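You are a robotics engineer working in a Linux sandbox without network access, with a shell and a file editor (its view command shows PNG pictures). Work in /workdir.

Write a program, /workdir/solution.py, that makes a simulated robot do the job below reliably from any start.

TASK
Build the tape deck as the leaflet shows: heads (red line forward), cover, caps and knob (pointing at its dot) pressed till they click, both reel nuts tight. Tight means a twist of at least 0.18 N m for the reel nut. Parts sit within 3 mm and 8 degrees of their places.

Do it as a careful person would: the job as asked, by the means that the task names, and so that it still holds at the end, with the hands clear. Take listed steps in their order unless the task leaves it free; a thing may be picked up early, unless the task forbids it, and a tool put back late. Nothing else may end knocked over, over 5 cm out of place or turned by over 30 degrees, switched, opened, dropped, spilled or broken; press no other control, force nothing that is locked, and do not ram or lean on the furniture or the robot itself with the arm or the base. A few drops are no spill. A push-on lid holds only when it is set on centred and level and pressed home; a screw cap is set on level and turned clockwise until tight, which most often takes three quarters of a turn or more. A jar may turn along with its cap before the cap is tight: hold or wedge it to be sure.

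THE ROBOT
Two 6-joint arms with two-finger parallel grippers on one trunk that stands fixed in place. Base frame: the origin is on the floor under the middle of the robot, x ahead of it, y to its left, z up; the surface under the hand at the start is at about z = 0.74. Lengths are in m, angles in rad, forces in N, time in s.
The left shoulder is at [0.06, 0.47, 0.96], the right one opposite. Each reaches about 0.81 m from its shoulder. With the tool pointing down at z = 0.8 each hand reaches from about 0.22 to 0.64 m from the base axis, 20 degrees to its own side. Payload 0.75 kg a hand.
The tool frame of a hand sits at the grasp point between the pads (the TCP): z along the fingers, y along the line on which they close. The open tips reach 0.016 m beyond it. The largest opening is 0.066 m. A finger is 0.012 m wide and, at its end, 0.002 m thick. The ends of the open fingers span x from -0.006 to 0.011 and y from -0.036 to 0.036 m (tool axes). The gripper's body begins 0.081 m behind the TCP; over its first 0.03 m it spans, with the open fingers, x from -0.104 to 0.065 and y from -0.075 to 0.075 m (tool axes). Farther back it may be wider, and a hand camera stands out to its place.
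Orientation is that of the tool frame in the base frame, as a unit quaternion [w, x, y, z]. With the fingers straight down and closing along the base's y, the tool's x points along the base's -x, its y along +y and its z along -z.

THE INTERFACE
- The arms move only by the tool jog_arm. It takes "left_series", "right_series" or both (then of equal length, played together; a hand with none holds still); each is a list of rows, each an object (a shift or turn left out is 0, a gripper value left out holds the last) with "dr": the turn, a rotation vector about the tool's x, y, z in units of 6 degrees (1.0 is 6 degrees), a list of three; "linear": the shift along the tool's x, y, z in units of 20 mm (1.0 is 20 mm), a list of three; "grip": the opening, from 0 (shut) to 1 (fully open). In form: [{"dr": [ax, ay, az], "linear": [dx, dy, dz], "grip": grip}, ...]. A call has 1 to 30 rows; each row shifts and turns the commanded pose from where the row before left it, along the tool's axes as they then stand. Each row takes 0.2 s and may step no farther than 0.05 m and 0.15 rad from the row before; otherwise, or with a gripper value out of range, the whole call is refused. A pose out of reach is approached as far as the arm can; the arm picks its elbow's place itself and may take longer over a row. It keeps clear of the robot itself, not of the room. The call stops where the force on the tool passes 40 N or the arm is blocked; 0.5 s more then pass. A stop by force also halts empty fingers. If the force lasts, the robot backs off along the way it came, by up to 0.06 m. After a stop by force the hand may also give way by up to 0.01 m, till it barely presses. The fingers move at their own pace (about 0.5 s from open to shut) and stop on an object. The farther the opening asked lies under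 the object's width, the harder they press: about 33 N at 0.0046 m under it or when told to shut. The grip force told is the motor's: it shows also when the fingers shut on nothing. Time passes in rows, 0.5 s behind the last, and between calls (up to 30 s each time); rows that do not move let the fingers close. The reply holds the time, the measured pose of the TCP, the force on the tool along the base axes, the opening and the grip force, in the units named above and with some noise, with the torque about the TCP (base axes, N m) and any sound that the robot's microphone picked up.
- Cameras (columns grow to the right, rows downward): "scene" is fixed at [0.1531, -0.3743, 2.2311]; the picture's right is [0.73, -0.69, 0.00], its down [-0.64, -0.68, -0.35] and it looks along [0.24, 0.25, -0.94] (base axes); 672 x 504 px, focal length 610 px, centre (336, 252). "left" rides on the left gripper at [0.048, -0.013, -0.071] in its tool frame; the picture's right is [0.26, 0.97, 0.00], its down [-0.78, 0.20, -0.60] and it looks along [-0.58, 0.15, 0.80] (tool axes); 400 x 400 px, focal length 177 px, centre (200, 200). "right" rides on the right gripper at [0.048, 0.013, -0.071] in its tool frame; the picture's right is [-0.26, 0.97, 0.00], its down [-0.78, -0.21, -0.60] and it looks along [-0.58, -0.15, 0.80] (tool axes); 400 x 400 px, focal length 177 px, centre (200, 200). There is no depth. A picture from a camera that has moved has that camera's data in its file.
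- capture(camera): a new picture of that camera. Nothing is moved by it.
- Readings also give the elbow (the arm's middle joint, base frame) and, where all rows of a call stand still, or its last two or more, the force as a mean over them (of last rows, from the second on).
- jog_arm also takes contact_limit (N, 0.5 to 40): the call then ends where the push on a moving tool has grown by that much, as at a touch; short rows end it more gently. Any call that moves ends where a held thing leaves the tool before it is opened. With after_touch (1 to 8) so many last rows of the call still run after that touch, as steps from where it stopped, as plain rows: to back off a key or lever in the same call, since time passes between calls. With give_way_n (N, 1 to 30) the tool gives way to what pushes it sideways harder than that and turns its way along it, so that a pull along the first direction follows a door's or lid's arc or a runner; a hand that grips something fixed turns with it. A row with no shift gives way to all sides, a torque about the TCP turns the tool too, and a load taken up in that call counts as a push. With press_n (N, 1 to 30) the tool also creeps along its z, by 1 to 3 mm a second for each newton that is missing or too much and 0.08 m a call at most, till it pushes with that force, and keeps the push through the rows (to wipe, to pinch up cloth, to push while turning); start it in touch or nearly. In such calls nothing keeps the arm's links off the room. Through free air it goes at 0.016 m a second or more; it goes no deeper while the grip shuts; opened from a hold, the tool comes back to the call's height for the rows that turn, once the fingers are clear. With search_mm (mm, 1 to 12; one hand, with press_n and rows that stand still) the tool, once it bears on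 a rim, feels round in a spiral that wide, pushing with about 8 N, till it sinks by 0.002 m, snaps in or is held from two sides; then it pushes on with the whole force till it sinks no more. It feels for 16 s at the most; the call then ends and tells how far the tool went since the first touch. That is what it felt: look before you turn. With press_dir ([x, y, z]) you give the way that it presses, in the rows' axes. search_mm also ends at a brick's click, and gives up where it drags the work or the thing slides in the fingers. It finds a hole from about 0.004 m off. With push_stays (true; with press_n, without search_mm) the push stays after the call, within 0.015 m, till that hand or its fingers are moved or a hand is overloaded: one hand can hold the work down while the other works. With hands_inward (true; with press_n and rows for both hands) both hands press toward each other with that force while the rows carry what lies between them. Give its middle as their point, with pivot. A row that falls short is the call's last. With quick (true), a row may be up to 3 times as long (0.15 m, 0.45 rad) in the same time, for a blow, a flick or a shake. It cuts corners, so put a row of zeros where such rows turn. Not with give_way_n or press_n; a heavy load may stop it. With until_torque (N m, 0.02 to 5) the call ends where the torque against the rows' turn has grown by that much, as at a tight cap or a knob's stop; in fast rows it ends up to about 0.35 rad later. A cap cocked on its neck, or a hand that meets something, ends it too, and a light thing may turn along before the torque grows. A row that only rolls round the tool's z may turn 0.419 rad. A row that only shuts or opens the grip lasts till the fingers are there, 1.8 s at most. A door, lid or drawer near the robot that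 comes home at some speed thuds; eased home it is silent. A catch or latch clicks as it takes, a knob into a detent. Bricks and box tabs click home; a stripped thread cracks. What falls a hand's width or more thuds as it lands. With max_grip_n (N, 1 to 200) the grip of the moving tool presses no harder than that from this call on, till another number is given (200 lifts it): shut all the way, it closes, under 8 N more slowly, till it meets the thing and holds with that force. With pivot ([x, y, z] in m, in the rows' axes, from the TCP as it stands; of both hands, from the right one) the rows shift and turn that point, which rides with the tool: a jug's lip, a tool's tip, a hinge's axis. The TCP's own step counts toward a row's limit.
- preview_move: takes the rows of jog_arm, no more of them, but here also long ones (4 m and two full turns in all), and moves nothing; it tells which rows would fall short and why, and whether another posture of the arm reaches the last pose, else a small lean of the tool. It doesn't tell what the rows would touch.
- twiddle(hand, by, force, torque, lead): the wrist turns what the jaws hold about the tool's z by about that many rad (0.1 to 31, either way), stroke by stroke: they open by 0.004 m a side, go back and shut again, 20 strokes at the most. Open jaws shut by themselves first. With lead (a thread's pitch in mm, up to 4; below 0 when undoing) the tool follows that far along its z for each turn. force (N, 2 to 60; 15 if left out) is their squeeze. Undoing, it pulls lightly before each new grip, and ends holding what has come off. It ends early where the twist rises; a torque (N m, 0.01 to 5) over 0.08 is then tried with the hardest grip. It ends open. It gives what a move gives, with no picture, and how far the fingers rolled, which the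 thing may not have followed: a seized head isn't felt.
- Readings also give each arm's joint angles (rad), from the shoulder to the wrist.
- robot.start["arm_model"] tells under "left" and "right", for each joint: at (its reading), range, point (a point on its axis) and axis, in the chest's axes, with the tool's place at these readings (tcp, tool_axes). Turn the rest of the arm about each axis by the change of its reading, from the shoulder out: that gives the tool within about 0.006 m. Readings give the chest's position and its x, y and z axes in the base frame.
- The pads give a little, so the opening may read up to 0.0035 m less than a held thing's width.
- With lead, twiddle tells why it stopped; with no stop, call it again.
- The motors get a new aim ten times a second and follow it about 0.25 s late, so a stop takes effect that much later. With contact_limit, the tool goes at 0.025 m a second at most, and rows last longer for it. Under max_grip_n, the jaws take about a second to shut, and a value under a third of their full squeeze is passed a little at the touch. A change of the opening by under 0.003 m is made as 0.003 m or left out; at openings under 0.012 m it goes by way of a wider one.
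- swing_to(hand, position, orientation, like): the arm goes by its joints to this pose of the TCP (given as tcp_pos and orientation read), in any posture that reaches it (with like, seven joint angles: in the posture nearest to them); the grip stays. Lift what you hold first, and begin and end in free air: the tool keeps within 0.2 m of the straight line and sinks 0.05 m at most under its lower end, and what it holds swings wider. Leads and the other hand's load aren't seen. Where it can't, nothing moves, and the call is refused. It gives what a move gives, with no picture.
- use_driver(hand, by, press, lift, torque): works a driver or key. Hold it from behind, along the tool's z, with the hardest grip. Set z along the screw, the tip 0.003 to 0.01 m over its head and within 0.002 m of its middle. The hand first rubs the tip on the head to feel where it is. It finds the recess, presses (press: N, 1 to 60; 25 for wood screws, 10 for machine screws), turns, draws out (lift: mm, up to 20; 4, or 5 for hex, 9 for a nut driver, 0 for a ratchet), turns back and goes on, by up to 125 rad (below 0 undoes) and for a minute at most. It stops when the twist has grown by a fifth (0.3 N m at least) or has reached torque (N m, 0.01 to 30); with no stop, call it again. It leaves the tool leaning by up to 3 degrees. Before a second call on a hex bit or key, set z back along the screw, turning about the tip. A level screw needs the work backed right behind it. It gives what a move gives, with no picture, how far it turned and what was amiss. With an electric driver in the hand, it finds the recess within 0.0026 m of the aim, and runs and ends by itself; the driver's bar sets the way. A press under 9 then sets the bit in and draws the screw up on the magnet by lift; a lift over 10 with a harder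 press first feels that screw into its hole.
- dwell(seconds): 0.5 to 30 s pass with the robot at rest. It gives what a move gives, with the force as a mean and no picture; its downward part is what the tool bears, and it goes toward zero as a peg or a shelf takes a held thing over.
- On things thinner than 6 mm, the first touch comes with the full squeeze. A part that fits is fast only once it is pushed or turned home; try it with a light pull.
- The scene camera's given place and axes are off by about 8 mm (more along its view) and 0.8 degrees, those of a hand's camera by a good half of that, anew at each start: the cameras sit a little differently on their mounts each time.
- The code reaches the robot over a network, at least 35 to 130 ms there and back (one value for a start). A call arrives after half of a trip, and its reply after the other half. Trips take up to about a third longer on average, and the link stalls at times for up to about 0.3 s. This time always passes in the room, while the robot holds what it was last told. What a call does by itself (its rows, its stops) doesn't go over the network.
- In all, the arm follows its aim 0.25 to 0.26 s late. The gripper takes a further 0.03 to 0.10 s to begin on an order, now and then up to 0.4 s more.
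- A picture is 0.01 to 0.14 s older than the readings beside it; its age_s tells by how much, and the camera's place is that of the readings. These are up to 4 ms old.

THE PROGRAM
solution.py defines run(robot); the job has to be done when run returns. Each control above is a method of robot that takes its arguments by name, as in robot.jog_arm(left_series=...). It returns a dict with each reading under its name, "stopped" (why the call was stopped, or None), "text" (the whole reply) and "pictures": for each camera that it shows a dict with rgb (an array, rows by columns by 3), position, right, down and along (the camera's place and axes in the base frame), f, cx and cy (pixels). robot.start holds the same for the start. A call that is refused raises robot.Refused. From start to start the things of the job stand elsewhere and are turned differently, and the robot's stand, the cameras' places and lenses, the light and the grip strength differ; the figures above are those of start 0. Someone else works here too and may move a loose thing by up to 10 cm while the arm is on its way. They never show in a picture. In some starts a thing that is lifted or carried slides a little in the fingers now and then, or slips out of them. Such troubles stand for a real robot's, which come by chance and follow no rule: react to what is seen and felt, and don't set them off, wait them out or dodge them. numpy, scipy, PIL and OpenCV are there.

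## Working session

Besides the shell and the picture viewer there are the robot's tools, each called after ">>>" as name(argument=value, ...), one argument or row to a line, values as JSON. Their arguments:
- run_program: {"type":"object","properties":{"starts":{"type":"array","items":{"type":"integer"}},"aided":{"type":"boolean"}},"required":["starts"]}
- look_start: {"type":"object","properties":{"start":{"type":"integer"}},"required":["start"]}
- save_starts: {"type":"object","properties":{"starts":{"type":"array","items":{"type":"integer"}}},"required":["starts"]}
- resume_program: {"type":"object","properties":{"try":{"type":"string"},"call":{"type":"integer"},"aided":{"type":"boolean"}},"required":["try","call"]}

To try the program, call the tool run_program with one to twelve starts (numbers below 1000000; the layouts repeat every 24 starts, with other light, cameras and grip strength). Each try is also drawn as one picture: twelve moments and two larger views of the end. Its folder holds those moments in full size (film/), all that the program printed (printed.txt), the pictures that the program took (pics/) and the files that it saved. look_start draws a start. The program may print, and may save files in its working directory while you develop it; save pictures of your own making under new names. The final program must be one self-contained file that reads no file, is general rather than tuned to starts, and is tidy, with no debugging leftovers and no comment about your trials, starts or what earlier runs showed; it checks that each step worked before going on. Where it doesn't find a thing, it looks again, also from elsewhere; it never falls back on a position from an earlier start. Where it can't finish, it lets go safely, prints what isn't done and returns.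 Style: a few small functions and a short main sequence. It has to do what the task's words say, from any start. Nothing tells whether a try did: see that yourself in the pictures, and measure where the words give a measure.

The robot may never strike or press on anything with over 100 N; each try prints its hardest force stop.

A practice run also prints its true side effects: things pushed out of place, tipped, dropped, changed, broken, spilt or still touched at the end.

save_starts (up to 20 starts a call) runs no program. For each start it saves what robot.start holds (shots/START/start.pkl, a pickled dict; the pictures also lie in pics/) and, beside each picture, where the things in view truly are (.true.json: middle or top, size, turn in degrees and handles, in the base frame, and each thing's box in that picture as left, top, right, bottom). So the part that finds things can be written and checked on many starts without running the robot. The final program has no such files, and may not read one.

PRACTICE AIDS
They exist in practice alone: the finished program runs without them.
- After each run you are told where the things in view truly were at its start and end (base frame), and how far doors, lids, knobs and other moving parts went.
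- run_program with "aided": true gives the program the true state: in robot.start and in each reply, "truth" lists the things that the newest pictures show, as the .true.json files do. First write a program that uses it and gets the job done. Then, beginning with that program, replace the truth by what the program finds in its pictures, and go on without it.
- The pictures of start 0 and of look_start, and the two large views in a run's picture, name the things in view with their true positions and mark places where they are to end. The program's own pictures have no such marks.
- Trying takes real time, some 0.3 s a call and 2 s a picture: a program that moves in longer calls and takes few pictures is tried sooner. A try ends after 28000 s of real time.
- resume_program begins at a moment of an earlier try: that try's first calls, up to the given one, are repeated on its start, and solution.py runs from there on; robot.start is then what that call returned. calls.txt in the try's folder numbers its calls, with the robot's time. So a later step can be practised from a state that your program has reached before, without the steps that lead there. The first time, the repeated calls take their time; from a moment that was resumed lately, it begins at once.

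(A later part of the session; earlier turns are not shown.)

```bash
cd /workdir; cat src/b_room.py src/c_arm.py
```

```text
# ---------------------------------------------------------------- the deck, the gripper and room to move

PLATE = np.array([134.6, 161.7]) * MM
TABLE, TABLE_EDGE = -74.5 * MM, -235 * MM
GUIDE_POSTS, PINCH_POST, CAPSTAN = [(-40, 138), (-40, -138)], (-92, -94), (-69, -94)
SPINDLES, KNOB_SHAFT, SOCKETS = [(58, 80), (58, -80)], (-103, 124.5), [(-68, 49), (-68, 12), (-68, -25)]
OPEN, TIP, TIP_MIDDLE = 66 * MM, 15.5 * MM, 3 * MM
PLATFORM = np.array([.11, -.13])    # front and top of the robot's platform, from a shoulder


def box_points(xs, ys, zs, step=1000):
    """Points on the faces of a box given in mm."""
    axes = [np.linspace(a, b, int(np.ceil((b - a) / s)) + 1) for (a, b), s in zip((xs, ys, zs), np.broadcast_to(step, 3))]
    P = np.stack(grid(*axes), -1)
    return P[((P == P.min(0)) | (P == P.max(0))).any(1)] * MM


def finger_points(width):
    """Points on both fingers at an opening, shape (2, n, 3)."""
    z = np.array([15.5, 12, 8, 3, -3, -10, -18, -27, -37, -50, -64])
    back = np.minimum(15.5 - z, 67)
    low, high, inner, outer = -2 - .38 * back, 8 + .3 * back, .08 * back, 2 + .39 * back
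    P = np.concatenate([np.c_[low + a * (high - low), width / 2 / MM + y, z] for a in (0, .3, .7, 1) for y in (inner, outer)])
    return np.stack([P, P * [1, -1, 1]]) * MM


BODY = np.concatenate([box_points((-18, 18), (-75, 75), (-100, -76), (18, 14, 24)),
                       box_points((40, 65), (-28, 28), (-100, -80), (13, 14, 20)),
                       box_points((-35, 25), (-25, 25), (-220, -110), (60, 25, 28)),
                       place(shift(-.106, 0, -.099) @ turn(EY, 25 * DEG), box_points((0, 66), (-25, 25), (-25, 0), (17, 13, 25)))])
HULL = np.r_[BODY[::3], box_points((-35, 25), (-25, 25), (-230, -220)), finger_points(OPEN)[:, [11, 18, 20, 77, 84, 86]].reshape(-1, 3)]


def clear_of_self(tools):
    """Whether the gripper keeps off the arm's own column and platform, for tool poses in the shoulder's frame."""
    x, y, z = np.moveaxis(place(tools, HULL), -1, 0)
    column = x ** 2 + y ** 2 + np.maximum(z + .03, 0) ** 2
    platform = np.maximum(x - PLATFORM[0], 0) ** 2 + np.maximum(z - PLATFORM[1], 0) ** 2
    return ((column > .11 ** 2) & (platform > .014 ** 2)).all(-1)


class Room:
    """Height maps of all that the gripper must keep off."""
    CELL, HALF = 1.5 * MM, np.array([.6, .85])

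    def __init__(self, solids, roofs=(), edge=TABLE_EDGE):
        """Solids are point sets, taken as their outlines from above at their greatest height; roofs have room below."""
        self.roofs, self.edge, heights = roofs, edge, np.full(np.int32(2 * self.HALF / self.CELL), TABLE, np.float32)
        for points in sorted(solids, key=lambda P: P[:, 2].max()):
            outline = cv2.convexHull(np.int32(((points[:, :2] + self.HALF) / self.CELL)[:, ::-1] * 16 - 8))
            cv2.fillConvexPoly(heights, outline, float(points[:, 2].max()), cv2.LINE_8, 4)
        self.maps = {k: cv2.dilate(heights, np.ones((2 * k + 1,) * 2)) for k in (0, 1, 2, 6)}

    def above(self, points, margin):
        """Height of points over what lies within a margin of so many cells."""
        x, y, z = (np.float32(points[..., k]) for k in range(3))
        heights = self.maps[margin]
        i, j = (np.clip(np.int32((a + np.float32(half)) / self.CELL), 0, n - 1) for a, half, n in zip((x, y), self.HALF, heights.shape))
        free = z - heights.take(i * heights.shape[1] + j)
        for (a, b, level), radius, half in self.roofs:
            under = (x - a) ** 2 + (y - b) ** 2 < (radius + margin * self.CELL) ** 2
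            free[under] = np.minimum(free[under], abs(z[under] - level) - half)
        return free

    def fingers(self, tools, width, margin=1):
        return self.above(place(tools, finger_points(width).reshape(-1, 3)), margin).min(-1)

    def body(self, tools, margin=2):
        return self.above(place(tools, BODY), margin).min(-1)

    def clearance(self, tools, width, load=None):
        """Least height of the gripper (and of the points it carries) over things, for each tool pose."""
        free = np.minimum(self.fingers(tools, width), self.body(tools))
        return free if load is None else np.minimum(free, self.above(place(tools, load), 1).min(-1))


def block(xs, ys, top):
    return box_points(xs, ys, (top - 1, top))


def disc(x, y, radius, top):
    a = np.arange(16) * np.pi / 8
    return np.c_[x + radius * np.cos(a), y + radius * np.sin(a), np.full(16, top)] * MM


DECK = ([block((-135, 135), (-170, 170), 0), block((-88, -48), (-46, 70), 10), disc(*CAPSTAN, 4, 25),
         disc(*KNOB_SHAFT, 3, 12)] + [disc(*p, 3, 33) for p in GUIDE_POSTS + [PINCH_POST]]
        + [disc(*p, 4, 37) for p in SPINDLES])

# ---------------------------------------------------------------- an arm with its camera

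PLAY = np.array([4, 9, 4, 2.5, 2.5, 2]) * MM        # how far each joint trails its aim by friction, rad
SLACK = np.array([15, 32, 15, 12, 12, 10]) * MM     # a step back that surely reverses each joint
SAG = np.array([0, 8.5, 0, 0, 0, 0]) * MM
STIFFNESS = np.array([150, 270, 350, 80, 100, 50])  # N m per rad
TRAVEL_COST = np.array([1, 1, 1, .5, .5, .35])


def rows_between(A, B):
    """Rows of jog_arm that lead from pose A to pose B."""
    x = untwist(inv(A) @ B)
    n = int(max(norm(x[:3]) / .047, norm(x[3:]) / .145)) + 1
    return [{'linear': (twist(-x * i / n)[:3, :3] @ x[:3] / n / .02).tolist(), 'dr': (x[3:] / n / (6 * DEG)).tolist()}
            for i in range(n)]


class Arm:
    """Moves one arm. Its calibration holds base pose (6), joint offsets (6) and camera mounting (6)."""

    def __init__(self, robot, name, heard):
        """Both arms note in heard what snaps in or pops out."""
        self.robot, self.name, self.side = robot, name, 1 if name == 'right' else -1
        self.signs = np.array([self.side, 1, 1, self.side, 1, self.side])
        self.shoulder = np.array([.06, -.47 * self.side, .96])
        self.lag, self.opening, self.load, self.heard = np.zeros(6), OPEN, None, heard
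        self.read(robot.start)
        picture = robot.start['pictures'][name]
        axes = Rotation.from_matrix(np.array([picture[k] for k in ('right', 'down', 'along')]).T).as_matrix()
        self.nominal_mount = inv(forward(self.q)) @ frame(axes, picture['position'] - self.shoulder)
        self.guess_deck(np.array([.49, -.11, .812]))

    def guess_deck(self, middle):
        """Starts the calibration afresh, with the deck about there in the robot's frame."""
        self.cal = np.r_[self.shoulder - middle, np.zeros(15)]
        self.doubt = np.diag(np.r_[.05, .05, .01, .003, .003, .05, 1e-4, [.05] * 5, [.005] * 3, [.008] * 3] ** 2)

    def read(self, reply):
        """Takes in a reply; the finely read places of tool and elbow sharpen the coarse joint angles."""
        self.reply, get = reply, lambda key: np.array(reply[f'{self.name}_{key}'])
        tool = frame(Rotation.from_quat(np.roll(get('orientation'), -1)).as_matrix(), get('tcp_pos') - self.shoulder)
        coarse = np.delete(get('joint angles'), 2) * self.signs

        def misfit(q):
            elbow, M = links(q)
            return np.r_[untwist(inv(tool) @ M) * [8, 8, 8, .7, .7, .7], q - coarse,
                         8 * (elbow[:3, 3] + self.shoulder - get('elbow'))]
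        error, J = slopes(misfit, coarse)
        self.q = coarse - np.linalg.lstsq(J, error, rcond=None)[0]
        self.width, self.force = float(get('gripper_width')), get('force')
        return reply

    def tool(self, q=None, cal=None):
        """True tool pose at the joint readings q."""
        q, cal = self.q if q is None else q, self.cal if cal is None else cal
        return twist(cal[:6]) @ forward(q + cal[6:12])

    def mount(self, cal=None):
        return self.nominal_mount @ twist((self.cal if cal is None else cal)[12:])

    def outlines(self):
        """Point sets that stand for this arm and its load in a Room."""
        elbow, wrist = place(twist(self.cal[:6]) @ links(self.q)[0], [0, 0, 0]), place(self.tool(), -HAND * EZ)
        forearm = np.concatenate([joint + circle(.06) + .05 * EZ for joint in (elbow, wrist)])
        return [forearm, place(self.tool(), HULL), place(self.tool(), self.load)]

    def solve(self, tools):
        """Joint readings, shape (..., 2, 6), that put the tool there; NaN beyond reach or limits."""
        q = inverse(inv(twist(self.cal[:6])) @ tools) - self.cal[6:12]
        q[~((q > LOW) & (q < HIGH)).all(-1)] = np.nan
        near = np.isfinite(q[..., 0]) & (tools[..., None, 0, 3] < self.cal[0] + .36)
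        q[near] = np.where(clear_of_self(forward(q[near]))[:, None], q[near], np.nan)
        return q

    def nearest(self, tool, q=None):
        """The joint readings for a tool pose that lie next to q."""
        q = self.q if q is None else q
        options = inverse(inv(twist(self.cal[:6])) @ tool) - self.cal[6:12]
        options = q + (options - q + np.pi) % (2 * np.pi) - np.pi
        best = options[np.argmin(np.nan_to_num(abs(options - q).sum(1), nan=99))]
        if not ((best > LOW - .07) & (best < HIGH + .05)).all():
            raise Trouble('a pose is out of reach')
        return best

    def jog(self, rows, **options):
        """Plays rows; it is trouble if the held part is lost, or if the hand meets something while it is not meant to press."""
        for i in range(0, len(rows), 30):
            reply = self.read(self.robot.jog_arm(**{self.name + '_series': rows[i:i + 30]}, **options))
            stopped = reply['stopped'] or ''
            self.heard += re.findall(r'\b(snap|pop)\b', reply['text'])
            if stopped or 'press_n' in options:
                self.lag = SAG
            if self.load is not None and (self.width < .4 * self.opening or 'left the tool' in stopped):
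                self.load = None
                raise Trouble('it has slipped out of the fingers')
            if ('passed its limit' in stopped or 'blocked' in stopped) and not {'press_n', 'contact_limit'} & set(options):
                raise Trouble(f'the {self.name} hand has met something')
            if stopped:
                break
        return self.reply

    @property
    def clicked(self):
        return self.heard[-1:] == ['snap']

    def follow(self, path, **options):
        """Leads the joints through a path, aiming ahead of it by their friction."""
        rows, last, aim = [], self.q, forward(self.q + self.lag - SAG)
        for q in path:
            self.lag = np.clip(self.lag + 12 * np.sign(q - last) * np.maximum(abs(q - last) - 1e-3, 0), -PLAY, PLAY)
            last, before, aim = q, aim, forward(q + self.lag - SAG)
            rows += rows_between(before, aim)
        return self.jog(rows + [{}], **options)

    def line(self, goal, step=.02, **options):
        """Moves the tool straight to a pose."""
        start, path = self.tool(), [self.q]
        x = untwist(inv(start) @ goal)
        n = int(max(norm(x[:3]) / step, norm(x[3:]) / .12)) + 1
        for i in range(1, n + 1):
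            path.append(self.nearest(start @ twist(x * i / n), path[-1]))
        return self.follow(path[1:], **options)

    def rise(self, height, **options):
        return self.line(shift(z=height) @ self.tool(), **options)

    def settle(self, goal, tolerance=.9 * MM, point=(0, 0, TIP)):
        """Brings a point of the tool to where the goal pose has it, every joint's play taken up for going down."""
        target = self.nearest(goal)
        sinking = self.nearest(shift(z=-2 * MM) @ goal) - target
        way = np.where(sinking > 0, 1, -1)
        for attempt in range(11):
            miss = place(goal, point) - place(self.tool(), point)
            if attempt and norm(miss * [1, 1, .5]) < tolerance * max(1, attempt / 3.5):
                return True
            share = 1 if attempt == 0 or norm(miss) > 3 * MM else .6
            before = self.q + self.lag - SAG
            self.lag = way * PLAY
            aim = self.q + share * (target - self.q) + self.lag - SAG
            poses = forward(np.array([before] + [aim - way * SLACK * k for k in (1, 1, .3, 0)]))
            self.jog([row for A, B in zip(poses, poses[1:]) for row in rows_between(A, B)] + [{}])
        return False

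    def press(self, force, rows=2, way=-EZ, **options):
        """Pushes with a force, then takes the push off again."""
        if not self.jog([{}] * rows, press_n=force, press_dir=(way @ self.tool()[:3, :3]).tolist(), **options)['stopped']:
            self.ease_off(way)

    def ease_off(self, way=-EZ):
        """A stop at the slightest touch draws the arm's aim back to where the tool is."""
        self.jog([{'linear': (.4 * way @ self.tool()[:3, :3]).tolist()}], contact_limit=.5)

    def bear_down(self, force):
        """Pushes hard on what the hand touches; the aim leans so that the soft joints add no push to the side."""
        J = slopes(lambda q: self.tool(q)[:3, 3], self.q)[1]
        way = unit(-J / STIFFNESS @ J[2])
        self.press(min(-force * way[2], 30), 14, way)

    def pull(self, goal, force):
        """Aims so that the tool, held back at the goal, pulls with about that force; tells what it feels and how far it trails."""
        aim = self.nearest(goal) + force @ slopes(lambda q: self.tool(q)[:3, 3], self.q)[1] / STIFFNESS
        self.jog(rows_between(forward(self.q + self.lag - SAG), forward(aim - SAG)) + [{}])
        self.lag = aim - self.q
        return self.force, norm((self.tool(aim) - self.tool())[:3, 3])

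    def route(self, goal, room):
        """A joint path to the goal, arched as much as it takes to clear the room."""
        t = np.linspace(0, 1, 60)[:, None]
        plain = [-size * np.eye(6)[joint] for size in (0, .06, .12, .2, .3, .45, .6) for joint in (1, 2)]
        wild = np.linspace(.1, 1, 400)[:, None] * RANDOM.normal([0, -.5, -.3, 0, 0, 0], [.3, .4, .6, .5, .7, .5], (400, 6))
        for arch in [*plain, *wild]:
            path = self.q + t * (goal - self.q) + arch * np.minimum(1, 5 * np.minimum(t, 1 - t))
            path[:, 2] = np.maximum(path[:, 2], min(self.q[2], goal[2], .5))
            free = room.clearance(self.tool(path), self.opening, self.load)
            wanted = np.minimum(.03, np.minimum(free[0] + t[:, 0] * .15, free[-1] + (1 - t[:, 0]) * .15) - .004)
            within = (path > np.minimum(LOW, self.q) - .08) & (path < np.maximum(HIGH, self.q) + .06)
            if (free > wanted).all() and within.all() and clear_of_self(forward(path[10:-10])).all():
                break
        else:
            raise Trouble('no free way')
        tools = forward(path)
        size = np.max([norm(np.diff(tools[:, :3, 3], axis=0), axis=1) / .04, abs(np.diff(path, axis=0)).max(1) / .2,
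                       norm(np.diff(tools[:, :3, :3], axis=0), axis=(1, 2)) / .19], 0)
        gone = np.r_[0, np.cumsum(size + 1e-9)]
        marks = np.linspace(0, gone[-1], int(gone[-1]) + 2)[1:]
        return np.stack([np.interp(marks, gone, joint) for joint in path.T], 1)

    def travel(self, goal, room):
        for _ in range(4):
            self.follow(self.route(goal, room))
            if abs(self.q - goal).max() < .08:
                return
        raise Trouble(f'the {self.name} arm does not get where it should')

    def park(self, room):
        goal = np.r_[-.25 * self.side, -.75, 1.9, self.q[3:]]
        if abs(self.q - goal).max() > .1:
            self.travel(goal, room)

    def grip(self, width, **options):
        self.opening, self.load = min(width, OPEN), None
        if abs(self.width - self.opening) > MM:
            self.jog([{'grip': self.opening / OPEN}], **options)

    def aim_camera(self, target, distance, room, direction=-EZ, heading=None):
        """Joint readings that show the target above the fingertips, seen as nearly along direction as may be."""
        azimuth, slant, roll, extra = grid(np.arange(16) * np.pi / 8, np.arange(0, 61, 10) * DEG, np.arange(18) * np.pi / 9, [0, .04, .1])
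        rays = turn(EZ, azimuth) @ turn(EY, np.pi - slant) @ turn(EZ, roll)
        tools = frame(p=target) @ rays @ shift(z=-distance - extra) @ turn(EX, -.25) @ inv(self.mount())
        q = self.solve(tools)
        beam = np.stack(grid([-.012, 0, .012], [-.012, 0, .012], np.arange(-.15, -.03, .008)), -1)
        beams = place(frame(p=target) @ rays[::54], beam).reshape(-1, 9, len(beam) // 9, 3)
        hidden = ((room.above(beams, 0) < 0) | (beams[..., ::2] < self.cal[:3:2] + PLATFORM + .01).all(-1)).any(2).mean(1)
        cost = 6 * angle_between(rays[:, :3, 2], direction) + 30 * extra + 8 * np.repeat(hidden, 54)
        cost = cost[:, None] + .5 * abs(q - self.q) @ TRAVEL_COST + .7 * strain(q)
        if heading is not None:
            cost += 3 * angle_between(-rays[:, :3, 1], np.array([np.cos(heading), np.sin(heading), 0]))[:, None]
        order = np.argsort(cost.ravel())[:np.isfinite(cost).sum()]
        for batch in np.array_split(order, 12):
            free = batch[room.clearance(tools[batch // 2], self.opening) > .025]
            if len(free):
                return q.reshape(-1, 6)[free[0]]
        raise Trouble('no view of that place')

    def snap(self):
        return Picture(self, self.robot.capture(camera=self.name)['pictures'][self.name])
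```

```bash
cd /workdir; cat dev/st.sh; dev/st.sh 51 188 3 xxxx 220 | head -60; echo; dev/st.sh 51 190 3 xxxx 220 | head -70
```

```text
#!/bin/sh
# st.sh run start step [grep -v pattern]
awk -v s="$3" '/=====/{on=($4==s)} on' /workdir/runs/0$1_start$2/dev.txt | grep -vE "${4:-identify|lined up|at grasp}" | sed -E 's/ +/ /g; s/\[ /[/g; s/ \]/]/g; s/np\.//g' | cut -c1-${5:-150}
 282 548 ===== 3 cover
 293 576 orient cover 0 0.00 0.00
 293 576 identify cover 1.33 []
 293 576 inspected cover [-101.9 536.78 -57.] -> cover [-102.26 537.34 -57.] up [0. 0. 1.] score 1.33
 293 576 move left tool z [-0.17 -0.04 -0.98] x [-0.95 -0.25 0.17] way [0. 0. 1.] cost 4.9
 295 578 hover cover score 1.75 moved [0.12 0.24 0.]
 302 588 at grasp, miss in tool [-0.01 0.15 0.14 -0.08 0.92 -0.82]
 303 589 gripped 46.0 of 48.0 miss in tool [0.26 0.33 0.66 0.16 1.16 -1.21]
 305 591 gauge 1.57 was 1.41 shift [0.18 0.11 -0.93] turn [0. 0.93 0.] w 46.0
 305 591 next False [-185. 160. -57.] up [0. 0. 1.] tool z [-0. -0.17 -0.98] cost 3.8
 306 595 PRINT Trouble with the cover: it has slipped out of the fingers.
 306 595 TROUBLE it has slipped out of the fingers
 311 606 deck 1.00 [0.28 0.36 0. 0. -0. 0.31]
 320 624 orient cover 0 0.21 0.21
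 320 624 identify cover -0.01 []
 320 624 inspected cover [-184.06 161.86 -57.] -> cover [-185.96 155. -56.96] up [-0.94 0.01 0.33] score -0.01
 326 634 seek cover 3
 345 672 seek cover 8
 389 766 seek cover 18
 430 846 seek cover 18
 470 916 seek cover 18
 488 953 seek cover 8
 530 1046 seek cover 18
 572 1126 seek cover 18
 612 1196 seek cover 18
 630 1233 seek cover 8
 672 1326 seek cover 18
 714 1405 seek cover 18
 754 1474 seek cover 18
 772 1511 seek cover 8
 815 1605 seek cover 18
 857 1685 seek cover 18
 897 1755 seek cover 18
 897 1755 FAILED no cover is to be found within reach

 270 508 ===== 3 cover
 281 529 orient cover 0 0.21 0.21
 281 529 identify cover 1.24 []
 281 529 inspected cover [5.43 551.89 -57.] -> cover [6.25 549.78 -57.] up [0. 0. 1.] score 1.24
 281 529 move left tool z [0.14 -0.63 -0.77] x [0.17 -0.75 0.64] way [0. 0. 1.] cost 1.8
 283 531 hover cover score 1.67 moved [-0.01 -0.22 0.]
 292 545 at grasp, miss in tool [-1.59 0.11 0.38 -0.86 0.35 -7.51]
 293 547 gripped 45.9 of 48.0 miss in tool [-1.97 -1.24 0.03 3.43 -2.82 -5.23]
 295 548 gauge 1.37 was 1.10 shift [-0.89 -0. 1.72] turn [0. 1.62 -0.] w 45.9
 295 548 next True [-67.3 12.6 15.] up [0. 0. 1.] tool z [-0. -0.64 -0.77] cost 1.1
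 297 552 gauge 1.34 was 0.83 shift [-1.44 0.02 2.04] turn [-0. 1.52 -0.] w 45.9
 304 563 lined up True [0.85 0.45 13.21]
 305 573 searched False [3.38 -2.1 7.96] sank
 313 588 orient cover 0 0.07 0.07
 313 588 examined cover [4.22 -2.14 12.98 0. 0. 4.67] score 0.59
 316 592 deck 1.00 [-0.48 0.03 -0. 0. 0. 0.34]
 324 609 orient cover 1 0.03 0.00
 324 609 identify cover 1.02 []
 324 609 inspected cover [-67.3 12.6 17.5] -> cover [-59.71 13.73 17.5] up [0. 0. 1.] score 1.02
 324 609 move right tool z [0. 0.34 -0.94] x [-0. -0.94 -0.34] way [0. 0. 1.] cost 14.5
 326 615 hover cover score 1.33 moved [0.52 -0.73 0.]
 338 633 at grasp, miss in tool [0.77 -1.18 -0.67 1.78 1.14 -0.85]
 339 634 gripped 45.1 of 48.0 miss in tool [0.69 -1.11 -0.64 1.65 0.99 1.37]
 341 636 gauge 1.01 was 0.72 shift [-0.69 0.62 -0.02] turn [-0. 0.04 -0.] w 45.1
 341 636 next False [-185. 90. -57.] up [0. 0. 1.] tool z [0. 0.34 -0.94] cost 11.7
 342 638 PRINT Trouble with the cover: it has slipped out of the fingers.
 342 638 TROUBLE it has slipped out of the fingers
 347 647 deck 1.00 [-0.41 0.03 -0. 0. 0. 0.48]
 357 666 orient cover 0 0.11 0.11
 357 666 identify cover -0.02 []
 357 666 inspected cover [-129.56 81.29 17.5] -> cover [-137.8 82.69 14.87] up [-0.98 0.03 0.18] score -0.02
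 363 678 seek cover 3
 380 712 seek cover 8
 424 801 seek cover 18
 467 890 seek cover 18
 511 964 seek cover 18
 530 1004 seek cover 8
 573 1092 seek cover 18
 616 1180 seek cover 18
 661 1255 seek cover 18
 680 1295 seek cover 8
 724 1384 seek cover 18
 767 1472 seek cover 18
 810 1546 seek cover 18
 828 1585 seek cover 8
 871 1673 seek cover 18
 916 1763 seek cover 18
 958 1836 seek cover 18
 958 1836 FAILED no cover is to be found within reach
```

```bash
cd /workdir; dev/st.sh 51 190 18 xxxx 220 | head -120
```

```text
1610 3058 ===== 18 reel nut
1616 3070 orient reel nut 0 0.00 0.00
1616 3070 identify reel nut 1.19 []
1616 3070 inspected reel nut [-26.16 -459.02 -53.5] -> reel nut [-26.65 -458.41 -53.5] up [0. 0. 1.] score 1.19
1616 3070 move right tool z [-0.11 -0.07 -0.99] x [-0.85 -0.51 0.13] way [0. 0. 1.] cost 4.7
1618 3074 hover reel nut score 1.25 moved [-0.09 -0.34 0.]
1625 3084 at grasp, miss in tool [0.29 1.53 -1.12 0.92 2.11 -1.19]
1626 3085 gripped 26.2 of 28.0 miss in tool [0.21 1.69 -0.9 0.68 1.95 -1.27]
1628 3086 gauge 0.77 was 0.63 shift [-0.15 -0.04 0.42] turn [0. -5. 0.] w 26.2
1628 3086 next False [-195. 20. -65.5] up [0. 0. 1.] tool z [0.1 -0.08 -0.99] cost 4.6
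1630 3091 gauge 0.78 was 0.57 shift [-0.89 -0.06 1.69] turn [0. -4.47 0.] w 26.2
1637 3102 lined up True [-0.96 0.45 2.99]
1638 3103 set down [0.39 1.15 0.97]
1647 3116 orient reel nut 0 0.00 0.00
1647 3116 identify reel nut 1.15 []
1647 3116 inspected reel nut [-195. 20. -65.5] -> reel nut [-194.43 22.28 -65.5] up [0. 0. 1.] score 1.15
1647 3116 move left tool z [0.6 -0.37 -0.71] x [0.6 -0.37 0.71] way [0. 0. 1.] cost 2.0
1651 3131 hover reel nut score 1.24 moved [-0.13 -0.21 0.]
1659 3143 at grasp, miss in tool [0.58 -0.28 0.62 1.92 1.66 -0.78]
1660 3144 gripped 26.7 of 28.0 miss in tool [0.64 0.18 0.62 1.39 -3.23 0.48]
1662 3145 gauge 0.86 was 0.72 shift [-0.09 0.01 1.27] turn [0. -1.65 0.] w 26.7
1662 3145 next True [58. 80. 44.] up [0. 0. 1.] tool z [0.45 -0.54 -0.71] cost 1.1
1665 3156 gauge 0.85 was 0.69 shift [-0.64 -0.03 1.75] turn [0. 0.5 0.] w 26.7
1669 3162 lined up True [-5.6 -4.48 6.43]
1671 3165 pecked [-5.36 -4.5 0.] [-2.99 -6.22 2.04] [-1.1, 1.0, 1.9]
1672 3167 pulled 6.4 [0.3, 1.1, -1.7] None
1684 3185 lined up False [-0.04 0.6 6.56]
1686 3188 pecked [0. 0. 0.] [0.56 -0.31 0.31] [-5.3, 2.8, 3.4]
1693 3196 orient reel nut 0 0.00 0.00
1693 3196 examined reel nut [0.62 -0.86 0.32 0. 0. 0.] score 1.24
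1693 3196 stroke left sweep 50 tool z [0.7 -0.12 -0.71] cost 7.1
1704 3214 at grasp, miss in tool [0.51 -0.32 1.28 -3.16 -5.1 2.56]
1706 3218 turned [0.03 0.47 -47.78] tip [58.1 80.91 43.66] w 26.7 [0.8, -0.3, -0.4] [0.07, -0.21, 0.05] None
1711 3226 turned [0.05 0.14 -48.11] tip [57.81 80.67 45.74] w 26.7 [-6.0, 3.8, 0.7] [0.09, -0.05, 0.06] None
1715 3234 turned [-0.02 0.73 -48.71] tip [57.36 81.77 45.43] w 26.7 [-8.9, 6.6, 2.9] [0.17, -0.34, 0.0] None
1719 3241 turned [-0.39 0.11 -48.42] tip [57.09 81.8 43.96] w 26.5 [-7.0, 4.7, 0.2] [0.13, -0.11, 0.01] None
1723 3249 turned [0.28 0.06 -48.76] tip [57.94 80.22 45.78] w 26.5 [-1.8, 0.2, -0.3] [-0.04, -0.11, 0.07] None
1727 3257 turned [0.21 0.18 -47.72] tip [58.32 79.97 45.35] w 26.5 [1.8, -2.7, 1.0] [-0.03, -0.18, 0.11] None
1731 3265 turned [-0.03 0.04 -48.08] tip [56.65 82.67 43.59] w 25.9 [-6.2, 3.2, 1.5] [0.16, -0.25, 0.03] None
1735 3272 turned [-0.32 0.05 -49.2] tip [57.81 81.07 46.] w 26.5 [-8.1, 4.8, 1.5] [0.14, -0.16, 0.03] None
1739 3280 turned [-0.14 0.48 -49.36] tip [57.93 80.68 43.87] w 26.7 [-6.0, 4.9, 0.3] [0.1, -0.26, 0.05] None
1743 3288 turned [-0.01 -0.09 -48.63] tip [57.81 80.57 46.47] w 26.7 [-2.6, 1.4, 1.4] [0.14, -0.24, 0.06] None
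1747 3295 turned [-0.66 -0.21 -48.32] tip [57.42 81.03 43.46] w 27.0 [1.6, -2.6, 0.0] [0.07, -0.27, 0.07] None
1751 3303 turned [0.04 0.14 -47.99] tip [57.85 80.6 46.78] w 26.7 [-7.1, 4.0, 1.2] [0.06, -0.03, 0.05] None
1756 3311 turned [-0.16 -0.19 -48.31] tip [57.66 81.13 44.55] w 26.7 [-1.8, 1.0, -0.1] [-0.08, -0.1, 0.08] None
1760 3319 turned [-0.14 0.07 -48.11] tip [57.46 81.05 43.39] w 26.5 [-2.4, 1.0, -0.3] [0.09, -0.2, 0.1] None
1764 3327 turned [-0.57 0.04 -48.5] tip [57.49 81.48 45.6] w 26.5 [-4.5, 2.6, 0.2] [0.13, -0.3, 0.03] None
1768 3335 turned [-0.46 0.46 -48.46] tip [57.31 81.37 43.63] w 26.5 [-3.9, 0.6, 0.6] [0.13, -0.22, 0.07] None
1772 3342 turned [-0.04 0.12 -48.46] tip [57.7 80.94 46.35] w 26.5 [-9.6, 6.5, 3.4] [0.06, -0.05, 0.05] None
1776 3350 turned [0.49 0.29 -48.35] tip [57.19 81.44 45.] w 26.5 [-7.1, 4.9, 0.6] [0.1, -0.26, 0.06] None
1780 3358 turned [0.15 0.16 -48.73] tip [57.23 81.71 43.84] w 26.5 [-5.6, 2.9, -0.2] [0.13, -0.3, 0.07] None
1784 3366 turned [-0.25 0.09 -48.22] tip [57.85 80.67 44.58] w 26.7 [-2.3, 1.6, -0.2] [-0.03, -0.11, 0.07] None
1788 3373 turned [0.45 0.21 -47.8] tip [57.85 80.8 45.43] w 26.7 [-1.2, 0.1, 0.8] [-0.01, -0.06, 0.03] None
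1792 3381 turned [-0.12 0.48 -48.08] tip [57.28 81.13 43.96] w 26.7 [-4.3, 1.0, 0.1] [0.1, -0.21, 0.06] None
1796 3389 turned [0.54 -0.06 -48.74] tip [57.72 80.53 45.65] w 26.5 [-0.9, 0.0, -0.3] [-0.03, -0.17, 0.07] None
1800 3397 turned [0.4 0.51 -48.61] tip [57.38 81.93 44.45] w 26.5 [-9.3, 6.3, 2.1] [0.17, -0.2, 0.02] None
1804 3405 turned [-0.57 -0.02 -48.32] tip [57.56 81.68 45.37] w 26.5 [-13.0, 9.1, 3.4] [0.11, 0.02, 0.02] None
1808 3413 turned [0.16 0.65 -48.57] tip [57.13 81.98 44.78] w 26.5 [-8.1, 4.9, -0.7] [0.12, -0.22, 0.06] None
1812 3421 turned [-0.35 0.46 -48.18] tip [57.37 81.41 44.21] w 26.5 [-6.7, 4.6, 0.9] [0.03, -0.07, 0.04] None
1816 3429 turned [-0.11 0.02 -47.82] tip [58.25 79.8 45.65] w 26.5 [-1.5, -1.1, 0.2] [-0.03, -0.18, 0.07] None
1820 3436 turned [-0.43 0.08 -48.16] tip [57.59 81.37 43.79] w 26.5 [0.9, -2.1, -0.4] [0.09, -0.29, 0.08] None
1824 3444 turned [-0.06 0.43 -48.77] tip [57.23 82.21 44.51] w 26.2 [-7.4, 4.5, 0.8] [0.1, -0.26, 0.02] None
1828 3451 turned [0.01 0.05 -47.84] tip [57.83 80.63 43.85] w 26.7 [-1.3, 1.3, 0.0] [0.12, -0.22, 0.07] None
1832 3460 turned [-0.68 0.61 -48.41] tip [57.68 81.15 46.32] w 26.2 [-4.5, 2.7, 0.0] [0.12, -0.26, 0.03] None
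1837 3468 turned [-0. 0.99 -48.82] tip [57.66 81.56 44.9] w 26.2 [-11.3, 7.6, 2.7] [0.2, -0.18, 0.04] None
1841 3476 turned [0.13 0.29 -48.31] tip [57.77 80.76 46.52] w 26.2 [-3.3, 1.1, 0.7] [0.14, -0.23, 0.03] None
1845 3483 turned [0.1 0.58 -49.08] tip [57.33 81.32 43.27] w 26.5 [-7.5, 5.2, 0.4] [0.19, -0.26, 0.07] None
1855 3499 orient reel nut 0 0.00 0.00
1855 3499 examined reel nut [0.95 -0.87 -5.45 0. 0. 0.] score 1.16
1855 3499 stroke left sweep 50 tool z [0.7 -0.12 -0.71] cost 7.2
1863 3511 at grasp, miss in tool [0.19 1.24 0.73 -5.44 -2.12 -1.77]
1865 3516 turned [0.24 0.59 -48.2] tip [57.47 81.22 43.64] w 26.5 [-0.9, 1.1, 0.2] [0.11, -0.28, 0.05] None
1870 3525 turned [-0.08 -0.28 -48.37] tip [58.19 80.28 45.97] w 26.2 [-9.3, 8.1, 2.9] [0.2, -0.23, 0.04] None
1874 3532 turned [-0.51 -0.08 -48.67] tip [57.48 81.61 45.22] w 26.2 [-9.3, 6.5, 2.7] [0.15, -0.19, 0.03] None
1878 3540 turned [0.06 0.45 -49.15] tip [57.64 81.17 44.35] w 26.2 [-11.0, 9.4, 1.6] [0.15, -0.15, 0.01] None
1882 3548 turned [0.37 -0.08 -49.3] tip [57.33 81.09 45.08] w 26.2 [-3.4, 2.2, 0.0] [0.1, -0.23, 0.08] None
1886 3556 turned [-0.06 0.62 -48.61] tip [57.31 81.31 44.52] w 26.2 [-3.7, 2.8, 0.6] [0.15, -0.28, 0.07] None
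1890 3563 turned [-0.38 0.31 -48.56] tip [57.27 81.67 44.04] w 26.2 [-1.8, 0.9, -0.3] [0.16, -0.09, -0.01] None
1894 3571 turned [-0.33 0.97 -48.73] tip [57.51 81.34 43.56] w 26.2 [-10.8, 7.1, 1.1] [0.14, -0.23, 0.02] None
1904 3587 orient reel nut 0 0.00 0.00
1904 3587 examined reel nut [1.07 -1.18 -6.88 0. 0. 0.] score 1.15
1904 3587 stroke left sweep 50 tool z [0.7 -0.12 -0.71] cost 7.2
1914 3602 at grasp, miss in tool [-0.97 1.42 0.82 -3.92 -6.23 -4.79]
1916 3606 turned [0.23 0.1 -48.43] tip [57.91 80.57 44.03] w 26.5 [-1.4, -0.5, 0.3] [0.04, -0.29, 0.03] None
1926 3622 orient reel nut 0 0.00 0.00
1926 3622 examined reel nut [1.36 -1.3 -6.92 0. 0. 0.] score 1.15
1926 3622 stroke left sweep 50 tool z [0.7 -0.12 -0.71] cost 7.3
1935 3637 at grasp, miss in tool [5.93 1.14 5.25 1.2 9.05 6.48]
1937 3642 turned [0.2 1.32 -47.49] tip [55.29 84.47 37.18] w 25.1 [-8.6, 6.1, 0.6] [0.09, -0.08, 0.13] None
1942 3650 PRINT Trouble with the reel nut: a pose is out of reach.
1942 3650 TROUBLE a pose is out of reach
1947 3661 deck 0.93 [-0.34 0.08 0. -0. -0. -0.48]
1953 3673 orient reel nut 0 0.00 0.00
1953 3673 examined reel nut [0.89 -0.19 -6.37 0. 0. 0.] score 1.21
1953 3673 FAILED the reel nut does not go home
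```

```bash
cd /workdir; ls runs/051_start188 runs/051_start188/film; grep -n "^59[0-9]\|^ *59[0-9]" runs/051_start188/jog.txt | cut -c1-400 | head; cat dev/p.py; cat dev/hooks.py | head -120
```

```text
runs/051_start188:
after0.pkl
after1.pkl
after10.pkl
after11.pkl
after12.pkl
after13.pkl
after14.pkl
after15.pkl
after16.pkl
after17.pkl
after18.pkl
after19.pkl
after2.pkl
after3.pkl
after4.pkl
after5.pkl
after6.pkl
after7.pkl
after8.pkl
after9.pkl
calls.txt
dev.txt
film
film.png
jog.txt
meta.pkl
pics
printed.txt
solution.py
stock.pkl

runs/051_start188/film:
00_0s.png
01_81s.png
02_152s.png
03_331s.png
04_649s.png
05_899s.png
06_1240s.png
07_1531s.png
08_2097s.png
09_2861s.png
10_3177s.png
11_3694s.png
368:591 1165.1 r follow 16   q [ -328  -765  1904   311  1357 -2808] tip [-220.64 -285.66  365.59] w 65.8 F [1.3, -0.4, 1.4] T [-0.01, -0.04, -0.08] G 0.1 | right joints allow a turn about the tool's z of: [5.76, -0.175]
369:592 1169.3 l follow 18   q [ -215   749   959    78  1438 -2487] tip [ 74.15 566.74  68.7 ] w 66.0 F [-4.3, 0.4, 0.3] T [0.07, -0.02, -0.04] G 0.1 | left joints allow a turn about the tool's z of: [5.411, -0.524]
370:594 1173.1 l follow 15   q [  284  -773  1906    54  1436 -2471] tip [-249.12  744.8   361.25] w 66.0 F [1.3, 0.3, 0.7] T [0.01, -0.05, 0.04] G 0.1 | left joints allow a turn about the tool's z of: [5.411, -0.524]
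371:595 1176.7 r follow 15   q [  343   836   729  -194  1257 -2859] tip [145.16 -95.19 104.2 ] w 65.8 F [-4.5, -1.7, -0.5] T [0.04, 0.0, -0.02] G 0.0 | right joints allow a turn about the tool's z of: [5.934, -0.175]
372:597 1179.5 r follow 10   q [  836   499  1532  -303  1387 -2463] tip [-139.18   -7.49   49.4 ] w 65.8 F [3.3, 2.6, -0.3] T [0.02, 0.0, 0.04] G 0.1 | right joints allow a turn about the tool's z of: [5.411, -0.524]
373:599 1181.8 r follow 8   q [  431   401  1797  -563  1324 -2047] tip [ -93.43 -224.61   49.21] w 65.8 F [0.7, 0.6, 1.3] T [0.0, 0.02, -0.03] G 0.0 | right joints allow a turn about the tool's z of: [5.061, -0.873]
"""p.py run start from to: raw pictures taken between two calls of a tidy run."""
import sys,glob,os,cv2,numpy as np
run,start,a,b=map(int,sys.argv[1:5]); d=glob.glob(f'/workdir/runs/{run:03d}_start{start}*')[0]
S=int(os.environ.get('S',260)); C=int(os.environ.get('C',6))
caps=[int(l.split()[0]) for l in open(d+'/calls.txt') if 'capture' in l]
fs=sorted(glob.glob(d+'/pics/*.png'),key=lambda f:int(os.path.basename(f).split('_')[0]))[-len(caps):]
ims=[]
for n,f in zip(caps,fs):
    if a<=n<=b:
        im=cv2.resize((255*(cv2.imread(f)/255)**.8).astype(np.uint8),(S,S),interpolation=cv2.INTER_AREA); cv2.putText(im,'%d %s'%(n,os.path.basename(f)[-9:-4].strip('_')),(3,14),0,.5,(0,255,255),1); ims.append(im)
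ims+=[ims[0]*0]*(-len(ims)%C)
cv2.imwrite('/tmp/m.png',np.vstack([np.hstack(ims[i:i+C]) for i in range(0,len(ims),C)]))


# ==== development hooks
import pickle, time, sys, glob, os, traceback
np.set_printoptions(precision=2, suppress=True, linewidth=220)
_log = open('dev.txt', 'w'); _calls = open('jog.txt', 'w'); _meta = open('meta.pkl', 'wb'); _state = dict(n=0, clock=0, truth=None)
def say(*a): print('%4d %5.0f' % (_state['n'], _state['clock']), *a, file=_log, flush=True)
def note(**k): pickle.dump(dict(k, n=_state['n']), _meta); _meta.flush()
class Proxy:
    def __init__(self, robot): self.robot, self.start, self.Refused = robot, robot.start, robot.Refused
    def __getattr__(self, name):
        def call(**k):
            if _state['clock'] > _state.get('limit', 1e9): raise TimeoutError('dev time limit')
            r = getattr(self.robot, name)(**k); _state['n'] += 1; _state['clock'] = r.get('clock', _state['clock']); _state['truth'] = r.get('truth'); return r
        return call
_snap = Arm.snap
def _snap2(self):
    p = _snap(self); p.n = _state['n']
    note(pic=True, arm=self.name, q=p.q, width=p.width, f=p.focal, cal=self.cal, mount=self.nominal_mount, white=getattr(self, 'white', None), by=sys._getframe(1).f_code.co_name + '<' + sys._getframe(2).f_code.co_name, truth=_state['truth'])
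    return p
Arm.snap = _snap2
_jog = Arm.jog
def _jog2(self, rows, **o):
    try: r = _jog(self, rows, **o)
    except Trouble: _logjog(self, self.reply, rows, o); raise
    _logjog(self, r, rows, o); return r
def _logjog(self, r, rows, o):
    o = {k: v for k, v in o.items() if k not in ('press_dir', 'pivot')}
    print(_state['n'], r['clock'], self.name[0], sys._getframe(2).f_code.co_name, len(rows), o or '', r['stopped'] or '', 'q', np.round(self.q * 1e3).astype(int), 'tip', place(self.tool(), [TIP_MIDDLE, 0, TIP]) * 1e3, 'w %.1f' % (self.width * 1e3), 'F', r[self.name + '_force'], 'T', r[self.name + '_ft_torque'], 'G', r[self.name + '_grip_force'],
          '|', ' / '.join(l for l in r['text'].split('\n') if not l.startswith(('left_', 'right_', 'chest', 'clock'))), file=_calls, flush=True)
Arm.jog = _jog2
def _signature(rgb): return cv2.resize(np.float32(rgb), (32, 24), interpolation=cv2.INTER_AREA)
def save(job, name):
    pickle.dump(dict(sig=_state.get('sig'), n=_state['n'], arms=[{k: v for k, v in a.__dict__.items() if k in ('cal', 'doubt', 'nominal_mount', 'white', 'lag', 'opening', 'load', 'q', 'width')} for a in job.arms],
                     parts=[{k: v for k, v in p.__dict__.items() if k != 'shape'} for p in job.parts]), open(name, 'wb'))
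def load(job, D, moving=False):
    for a, d in zip(job.arms, D['arms']): a.__dict__.update({k: v for k, v in d.items() if moving or k in ('cal', 'doubt', 'nominal_mount', 'white')})
    job.parts = []
    for d in D['parts']: p = Part(d['kind'], d['pose'], d['score']); p.__dict__.update(d); job.parts.append(p)
def begin(robot):
    """A job after its survey, from an earlier run of this start if there is one."""
    sig = _signature(robot.start['pictures']['scene']['rgb']); job = Bench(Proxy(robot))
    for f in sorted(glob.glob('/workdir/runs/*/inspected.pkl'))[::-1] * CACHE + sorted(glob.glob('/workdir/runs/*/stock.pkl'))[::-1] * CACHE:
        g = os.path.dirname(f) + '/pics/000_scene.png'
        if os.path.exists(g) and abs(_signature(cv2.imread(g)[..., ::-1]) - sig).mean() < .7:
            D = pickle.load(open(f, 'rb'))
            load(job, D); say('loaded', f); _state['start'] = int(f.split('start')[-1].split('/')[0])
            for a in job.arms: a.park(job.room())
            return job
    job.survey(); save(job, 'stock.pkl'); return job
_print = print
def print(*a, **k):
    if 'file' in k: _print(*a, **k)
    else: say('PRINT', *a)
```

```bash
cd /workdir; awk '$1>=300 && $1<=312' runs/051_start188/jog.txt | cut -c1-420; echo;  awk '$1>=339 && $1<=346' runs/051_start190/jog.txt | cut -c1-420; cat dev/exp8.py; cat dev/sum.py
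```

```text
300 585.1 l settle 5   q [-309  538 1760  -75 1044 -490] tip [-102.16  536.47  -36.98] w 57.8 F [0.1, 0.8, 0.1] T [0.01, -0.02, -0.01] G 0.1 | left joints allow a turn about the tool's z of: [3.491, -2.443]
301 586.8 l settle 5   q [-303  535 1760  -79 1044 -488] tip [-100.97  537.69  -35.94] w 57.8 F [0.7, 0.5, 0.7] T [0.0, -0.06, 0.01] G 0.1 | left joints allow a turn about the tool's z of: [3.491, -2.443]
302 587.8 l follow 2   q [-304  543 1763  -79 1034 -487] tip [-101.7   537.84  -40.18] w 57.8 F [1.3, -0.2, 2.5] T [0.01, 0.03, 0.04] G 0.1 | left joints allow a turn about the tool's z of: [3.491, -2.443]
303 589.3 l grip 1   q [-304  544 1765  -79 1032 -487] tip [-102.09  537.92  -40.64] w 46.0 F [1.0, 0.5, 5.1] T [-0.11, 0.1, -0.04] G 32.7 | left joints allow a turn about the tool's z of: [3.491, -2.443]
304 590.7 l follow 4   q [-303  437 1744  -68 1171 -501] tip [-105.41  540.01   10.32] w 46.0 F [0.2, -0.9, -2.2] T [-0.02, -0.02, -0.02] G 32.7 | left joints allow a turn about the tool's z of: [3.491, -2.443]
306 594.7 l follow 14  stopped in row 14 (left hand): the held thing left the tool; the commanded pose is now the measured one q [-1033   840   977   -48  1233 -2576] tip [-184.23  161.69   16.67] w 0.0 F [-0.8, 1.0, -0.3] T [-0.05, 0.0, -0.03] G 25.6 | left joints allow a turn about the tool's z of: [5.585, -0.349] / heard: thud / stopped in row 14 (left hand): the held thing left the tool; the commanded pose is now
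307 595.7 l grip 1   q [-1034   840   981   -48  1231 -2576] tip [-184.73  162.14   15.54] w 48.1 F [-1.1, 1.2, -0.5] T [-0.02, 0.04, -0.03] G 0.1 | left joints allow a turn about the tool's z of: [5.585, -0.349]
308 600.6 l follow 21   q [  357  -773  1922  -151  1231 -2489] tip [-211.2   733.82  386.77] w 48.1 F [0.3, -0.8, 0.9] T [0.0, -0.03, 0.04] G 0.0 | left joints allow a turn about the tool's z of: [5.411, -0.524]
309 601.6 l follow 2   q [  244  -742  1906   -39  1236 -2577] tip [-203.65  727.33  382.25] w 48.1 F [-1.2, 0.7, -1.2] T [-0.02, 0.07, -0.03] G 0.0 | left joints allow a turn about the tool's z of: [5.585, -0.349]
310 605.6 r follow 17   q [ 466  372 1016  151 1416 2470] tip [ -3.41  -1.26 257.67] w 65.8 F [-4.0, -1.6, -2.0] T [0.0, -0.01, 0.04] G 0.0 | right joints allow a turn about the tool's z of: [0.524, -5.411]
312 608.9 r follow 12   q [ 791  395 2026 1223  324 2649] tip [-166.46  122.09    7.  ] w 65.8 F [0.6, -0.1, 1.1] T [0.0, -0.01, 0.02] G 0.0 | right joints allow a turn about the tool's z of: [0.349, -5.76]

339 634.3 r grip 1   q [  659   986   659   305  1297 -1059] tip [-58.04  11.1   34.68] w 45.1 F [0.1, -1.9, 3.4] T [-0.01, -0.11, 0.07] G 29.9 | right joints allow a turn about the tool's z of: [4.014, -1.92]
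340 635.7 r follow 4   q [  663   988   500   292  1466 -1009] tip [-62.1   10.35  80.26] w 45.1 F [-3.2, -3.2, -2.3] T [0.06, -0.02, 0.01] G 30.1 | right joints allow a turn about the tool's z of: [4.014, -1.92]
342 637.7 r follow 9  stopped in row 4 (right hand): the held thing left the tool; the commanded pose is now the measured one q [ 829  761  841  276 1178 -911] tip [-130.92   77.86  115.4 ] w 0.0 F [0.5, -0.5, 0.2] T [-0.06, 0.01, 0.02] G 22.2 | right joints allow a turn about the tool's z of: [3.84, -2.094] / stopped in row 4 (right hand): the held thing left the tool; the commanded pose is now the measured one
343 638.5 l grip 1   q [  241  -733  1895  -509  1064 -2023] tip [-217.45  492.42  429.98] w 62.6 F [0.0, 0.8, -1.6] T [-0.03, -0.07, -0.01] G 0.2 | left joints allow a turn about the tool's z of: [5.061, -1.047] / heard: thud
344 639.7 r grip 1   q [ 828  762  841  277 1183 -911] tip [-131.59   77.2   115.  ] w 48.1 F [-1.0, -1.3, 0.0] T [-0.03, 0.06, -0.03] G 0.0 | right joints allow a turn about the tool's z of: [3.84, -2.094]
345 640.6 r grip 1   q [ 828  761  841  277 1183 -911] tip [-131.5    77.21  115.18] w 65.9 F [-1.9, -2.4, -0.1] T [-0.02, -0.04, -0.04] G 0.1 | right joints allow a turn about the tool's z of: [3.84, -2.094]
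346 646.6 r follow 27   q [ 601  505  876  190 1225 2420] tip [-39.19 -44.17 254.82] w 65.9 F [3.9, 2.2, 1.1] T [-0.01, 0.01, 0.0] G 0.1 | right joints allow a turn about the tool's z of: [0.524, -5.411]
def inspect_all(bench):
    say('missing', missing(bench.parts))
    for kind in missing(bench.parts):
        bench.seek(kind)
    for p in sorted([p for p in bench.parts if p.kind not in FIXTURES and not p.checked], key=lambda p: p.middle[1]):
        if p in bench.parts:
            try:
                q = bench.inspect(p)
                if not q or q.kind != p.kind: say('LOST', p.kind); bench.seek(p.kind, p.middle)
            except Trouble as e: say('TROUBLE', e)
    say('missing', missing(bench.parts))
    save(bench, 'inspected.pkl')
def run(robot):
    try:
        first = 0
        if RESUME:
            folder = glob.glob('/workdir/runs/' + RESUME[0])[0]
            fake = Proxy(robot); fake.start = pickle.load(open('/workdir/shots/%d/start.pkl' % (int(folder.split('start')[-1]) % 24), 'rb'))
            bench = Bench(fake); D = pickle.load(open(folder + '/after%d.pkl' % RESUME[1], 'rb')); load(bench, D, True); _state['n'] = RESUME[2] if len(RESUME) > 2 else D['n']; first = RESUME[1] + 1
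            for a in bench.arms: a.read(robot.start); a.opening = min(OPEN, a.width); a.load = None
            _state['clock'] = robot.start['clock']
        else:
            bench = begin(robot)
            if INSPECT: _state['limit'] = 1500; inspect_all(bench)
        only = ONLY.get(_state.get('start')) if isinstance(ONLY, dict) else ONLY
        for i, step in list(enumerate(STEPS))[first:]:
            if only and i not in only: continue
            say('=====', i, step.kind); _state['limit'] = _state['clock'] + (LIMIT + 400 if i > 17 else LIMIT)
            try:
                do_step(bench, step)
            except (Failure, TimeoutError) as e:
                say('FAILED', e); _print('FAILED', i, e); _state['limit'] = _state['clock'] + 60
                for arm in bench.arms: let_go(arm, bench.room())
                if not GO_ON: break
            save(bench, 'after%d.pkl' % i)
        _state['limit'] = _state['clock'] + 60
        for arm in bench.arms: arm.park(bench.room())
        say('END')
    except Exception as e:
        say(traceback.format_exc()); _print('CRASH', repr(e))
import sys,glob,re
for d in sorted(glob.glob('/workdir/runs/%03d_start*'%int(sys.argv[1])),key=lambda d:int(d.split('start')[-1])):
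    if sys.argv[2:] and d.split('start')[-1] not in sys.argv[2:]: continue
    steps=[]; 
    for l in open(d+'/dev.txt'):
        m=re.match(r'\s*(\d+)\s+(\d+) (.*)',l)
        if not m: print(l.rstrip()[:200]); continue
        t,x=int(m[2]),m[3]
        if x.startswith('====='): steps.append([x.split()[1],t,[],t]); continue
        if not steps: steps.append(['S',0,[],0])
        e=steps[-1][2]; steps[-1][3]=t
        if x.startswith('TROUBLE'): e.append('!'+x[8:38])
        elif x.startswith('FAILED'): e.append('FAILED')
        elif x.startswith('drag '): e.append('drag')
        elif x.startswith('seek'): e.append('seek')
        elif x.startswith('move'): e.append('m')
        elif x.startswith('pushed'): e.append('push')
        elif x.startswith('stroke'): e.append('t')
        elif 'SLID' in x: e.append('slid')
        elif 'view is left' in x: e.append('noview')
    print(d.split('start')[-1],'|'.join(' %s:%ds %s '%(s[0],s[3]-s[1],' '.join(s[2])) for s in steps if s[2] not in(['m'],['m','m'],['m','t']) or s[3]-s[1]>(420 if s[0] in('18','19') else 190)))
```

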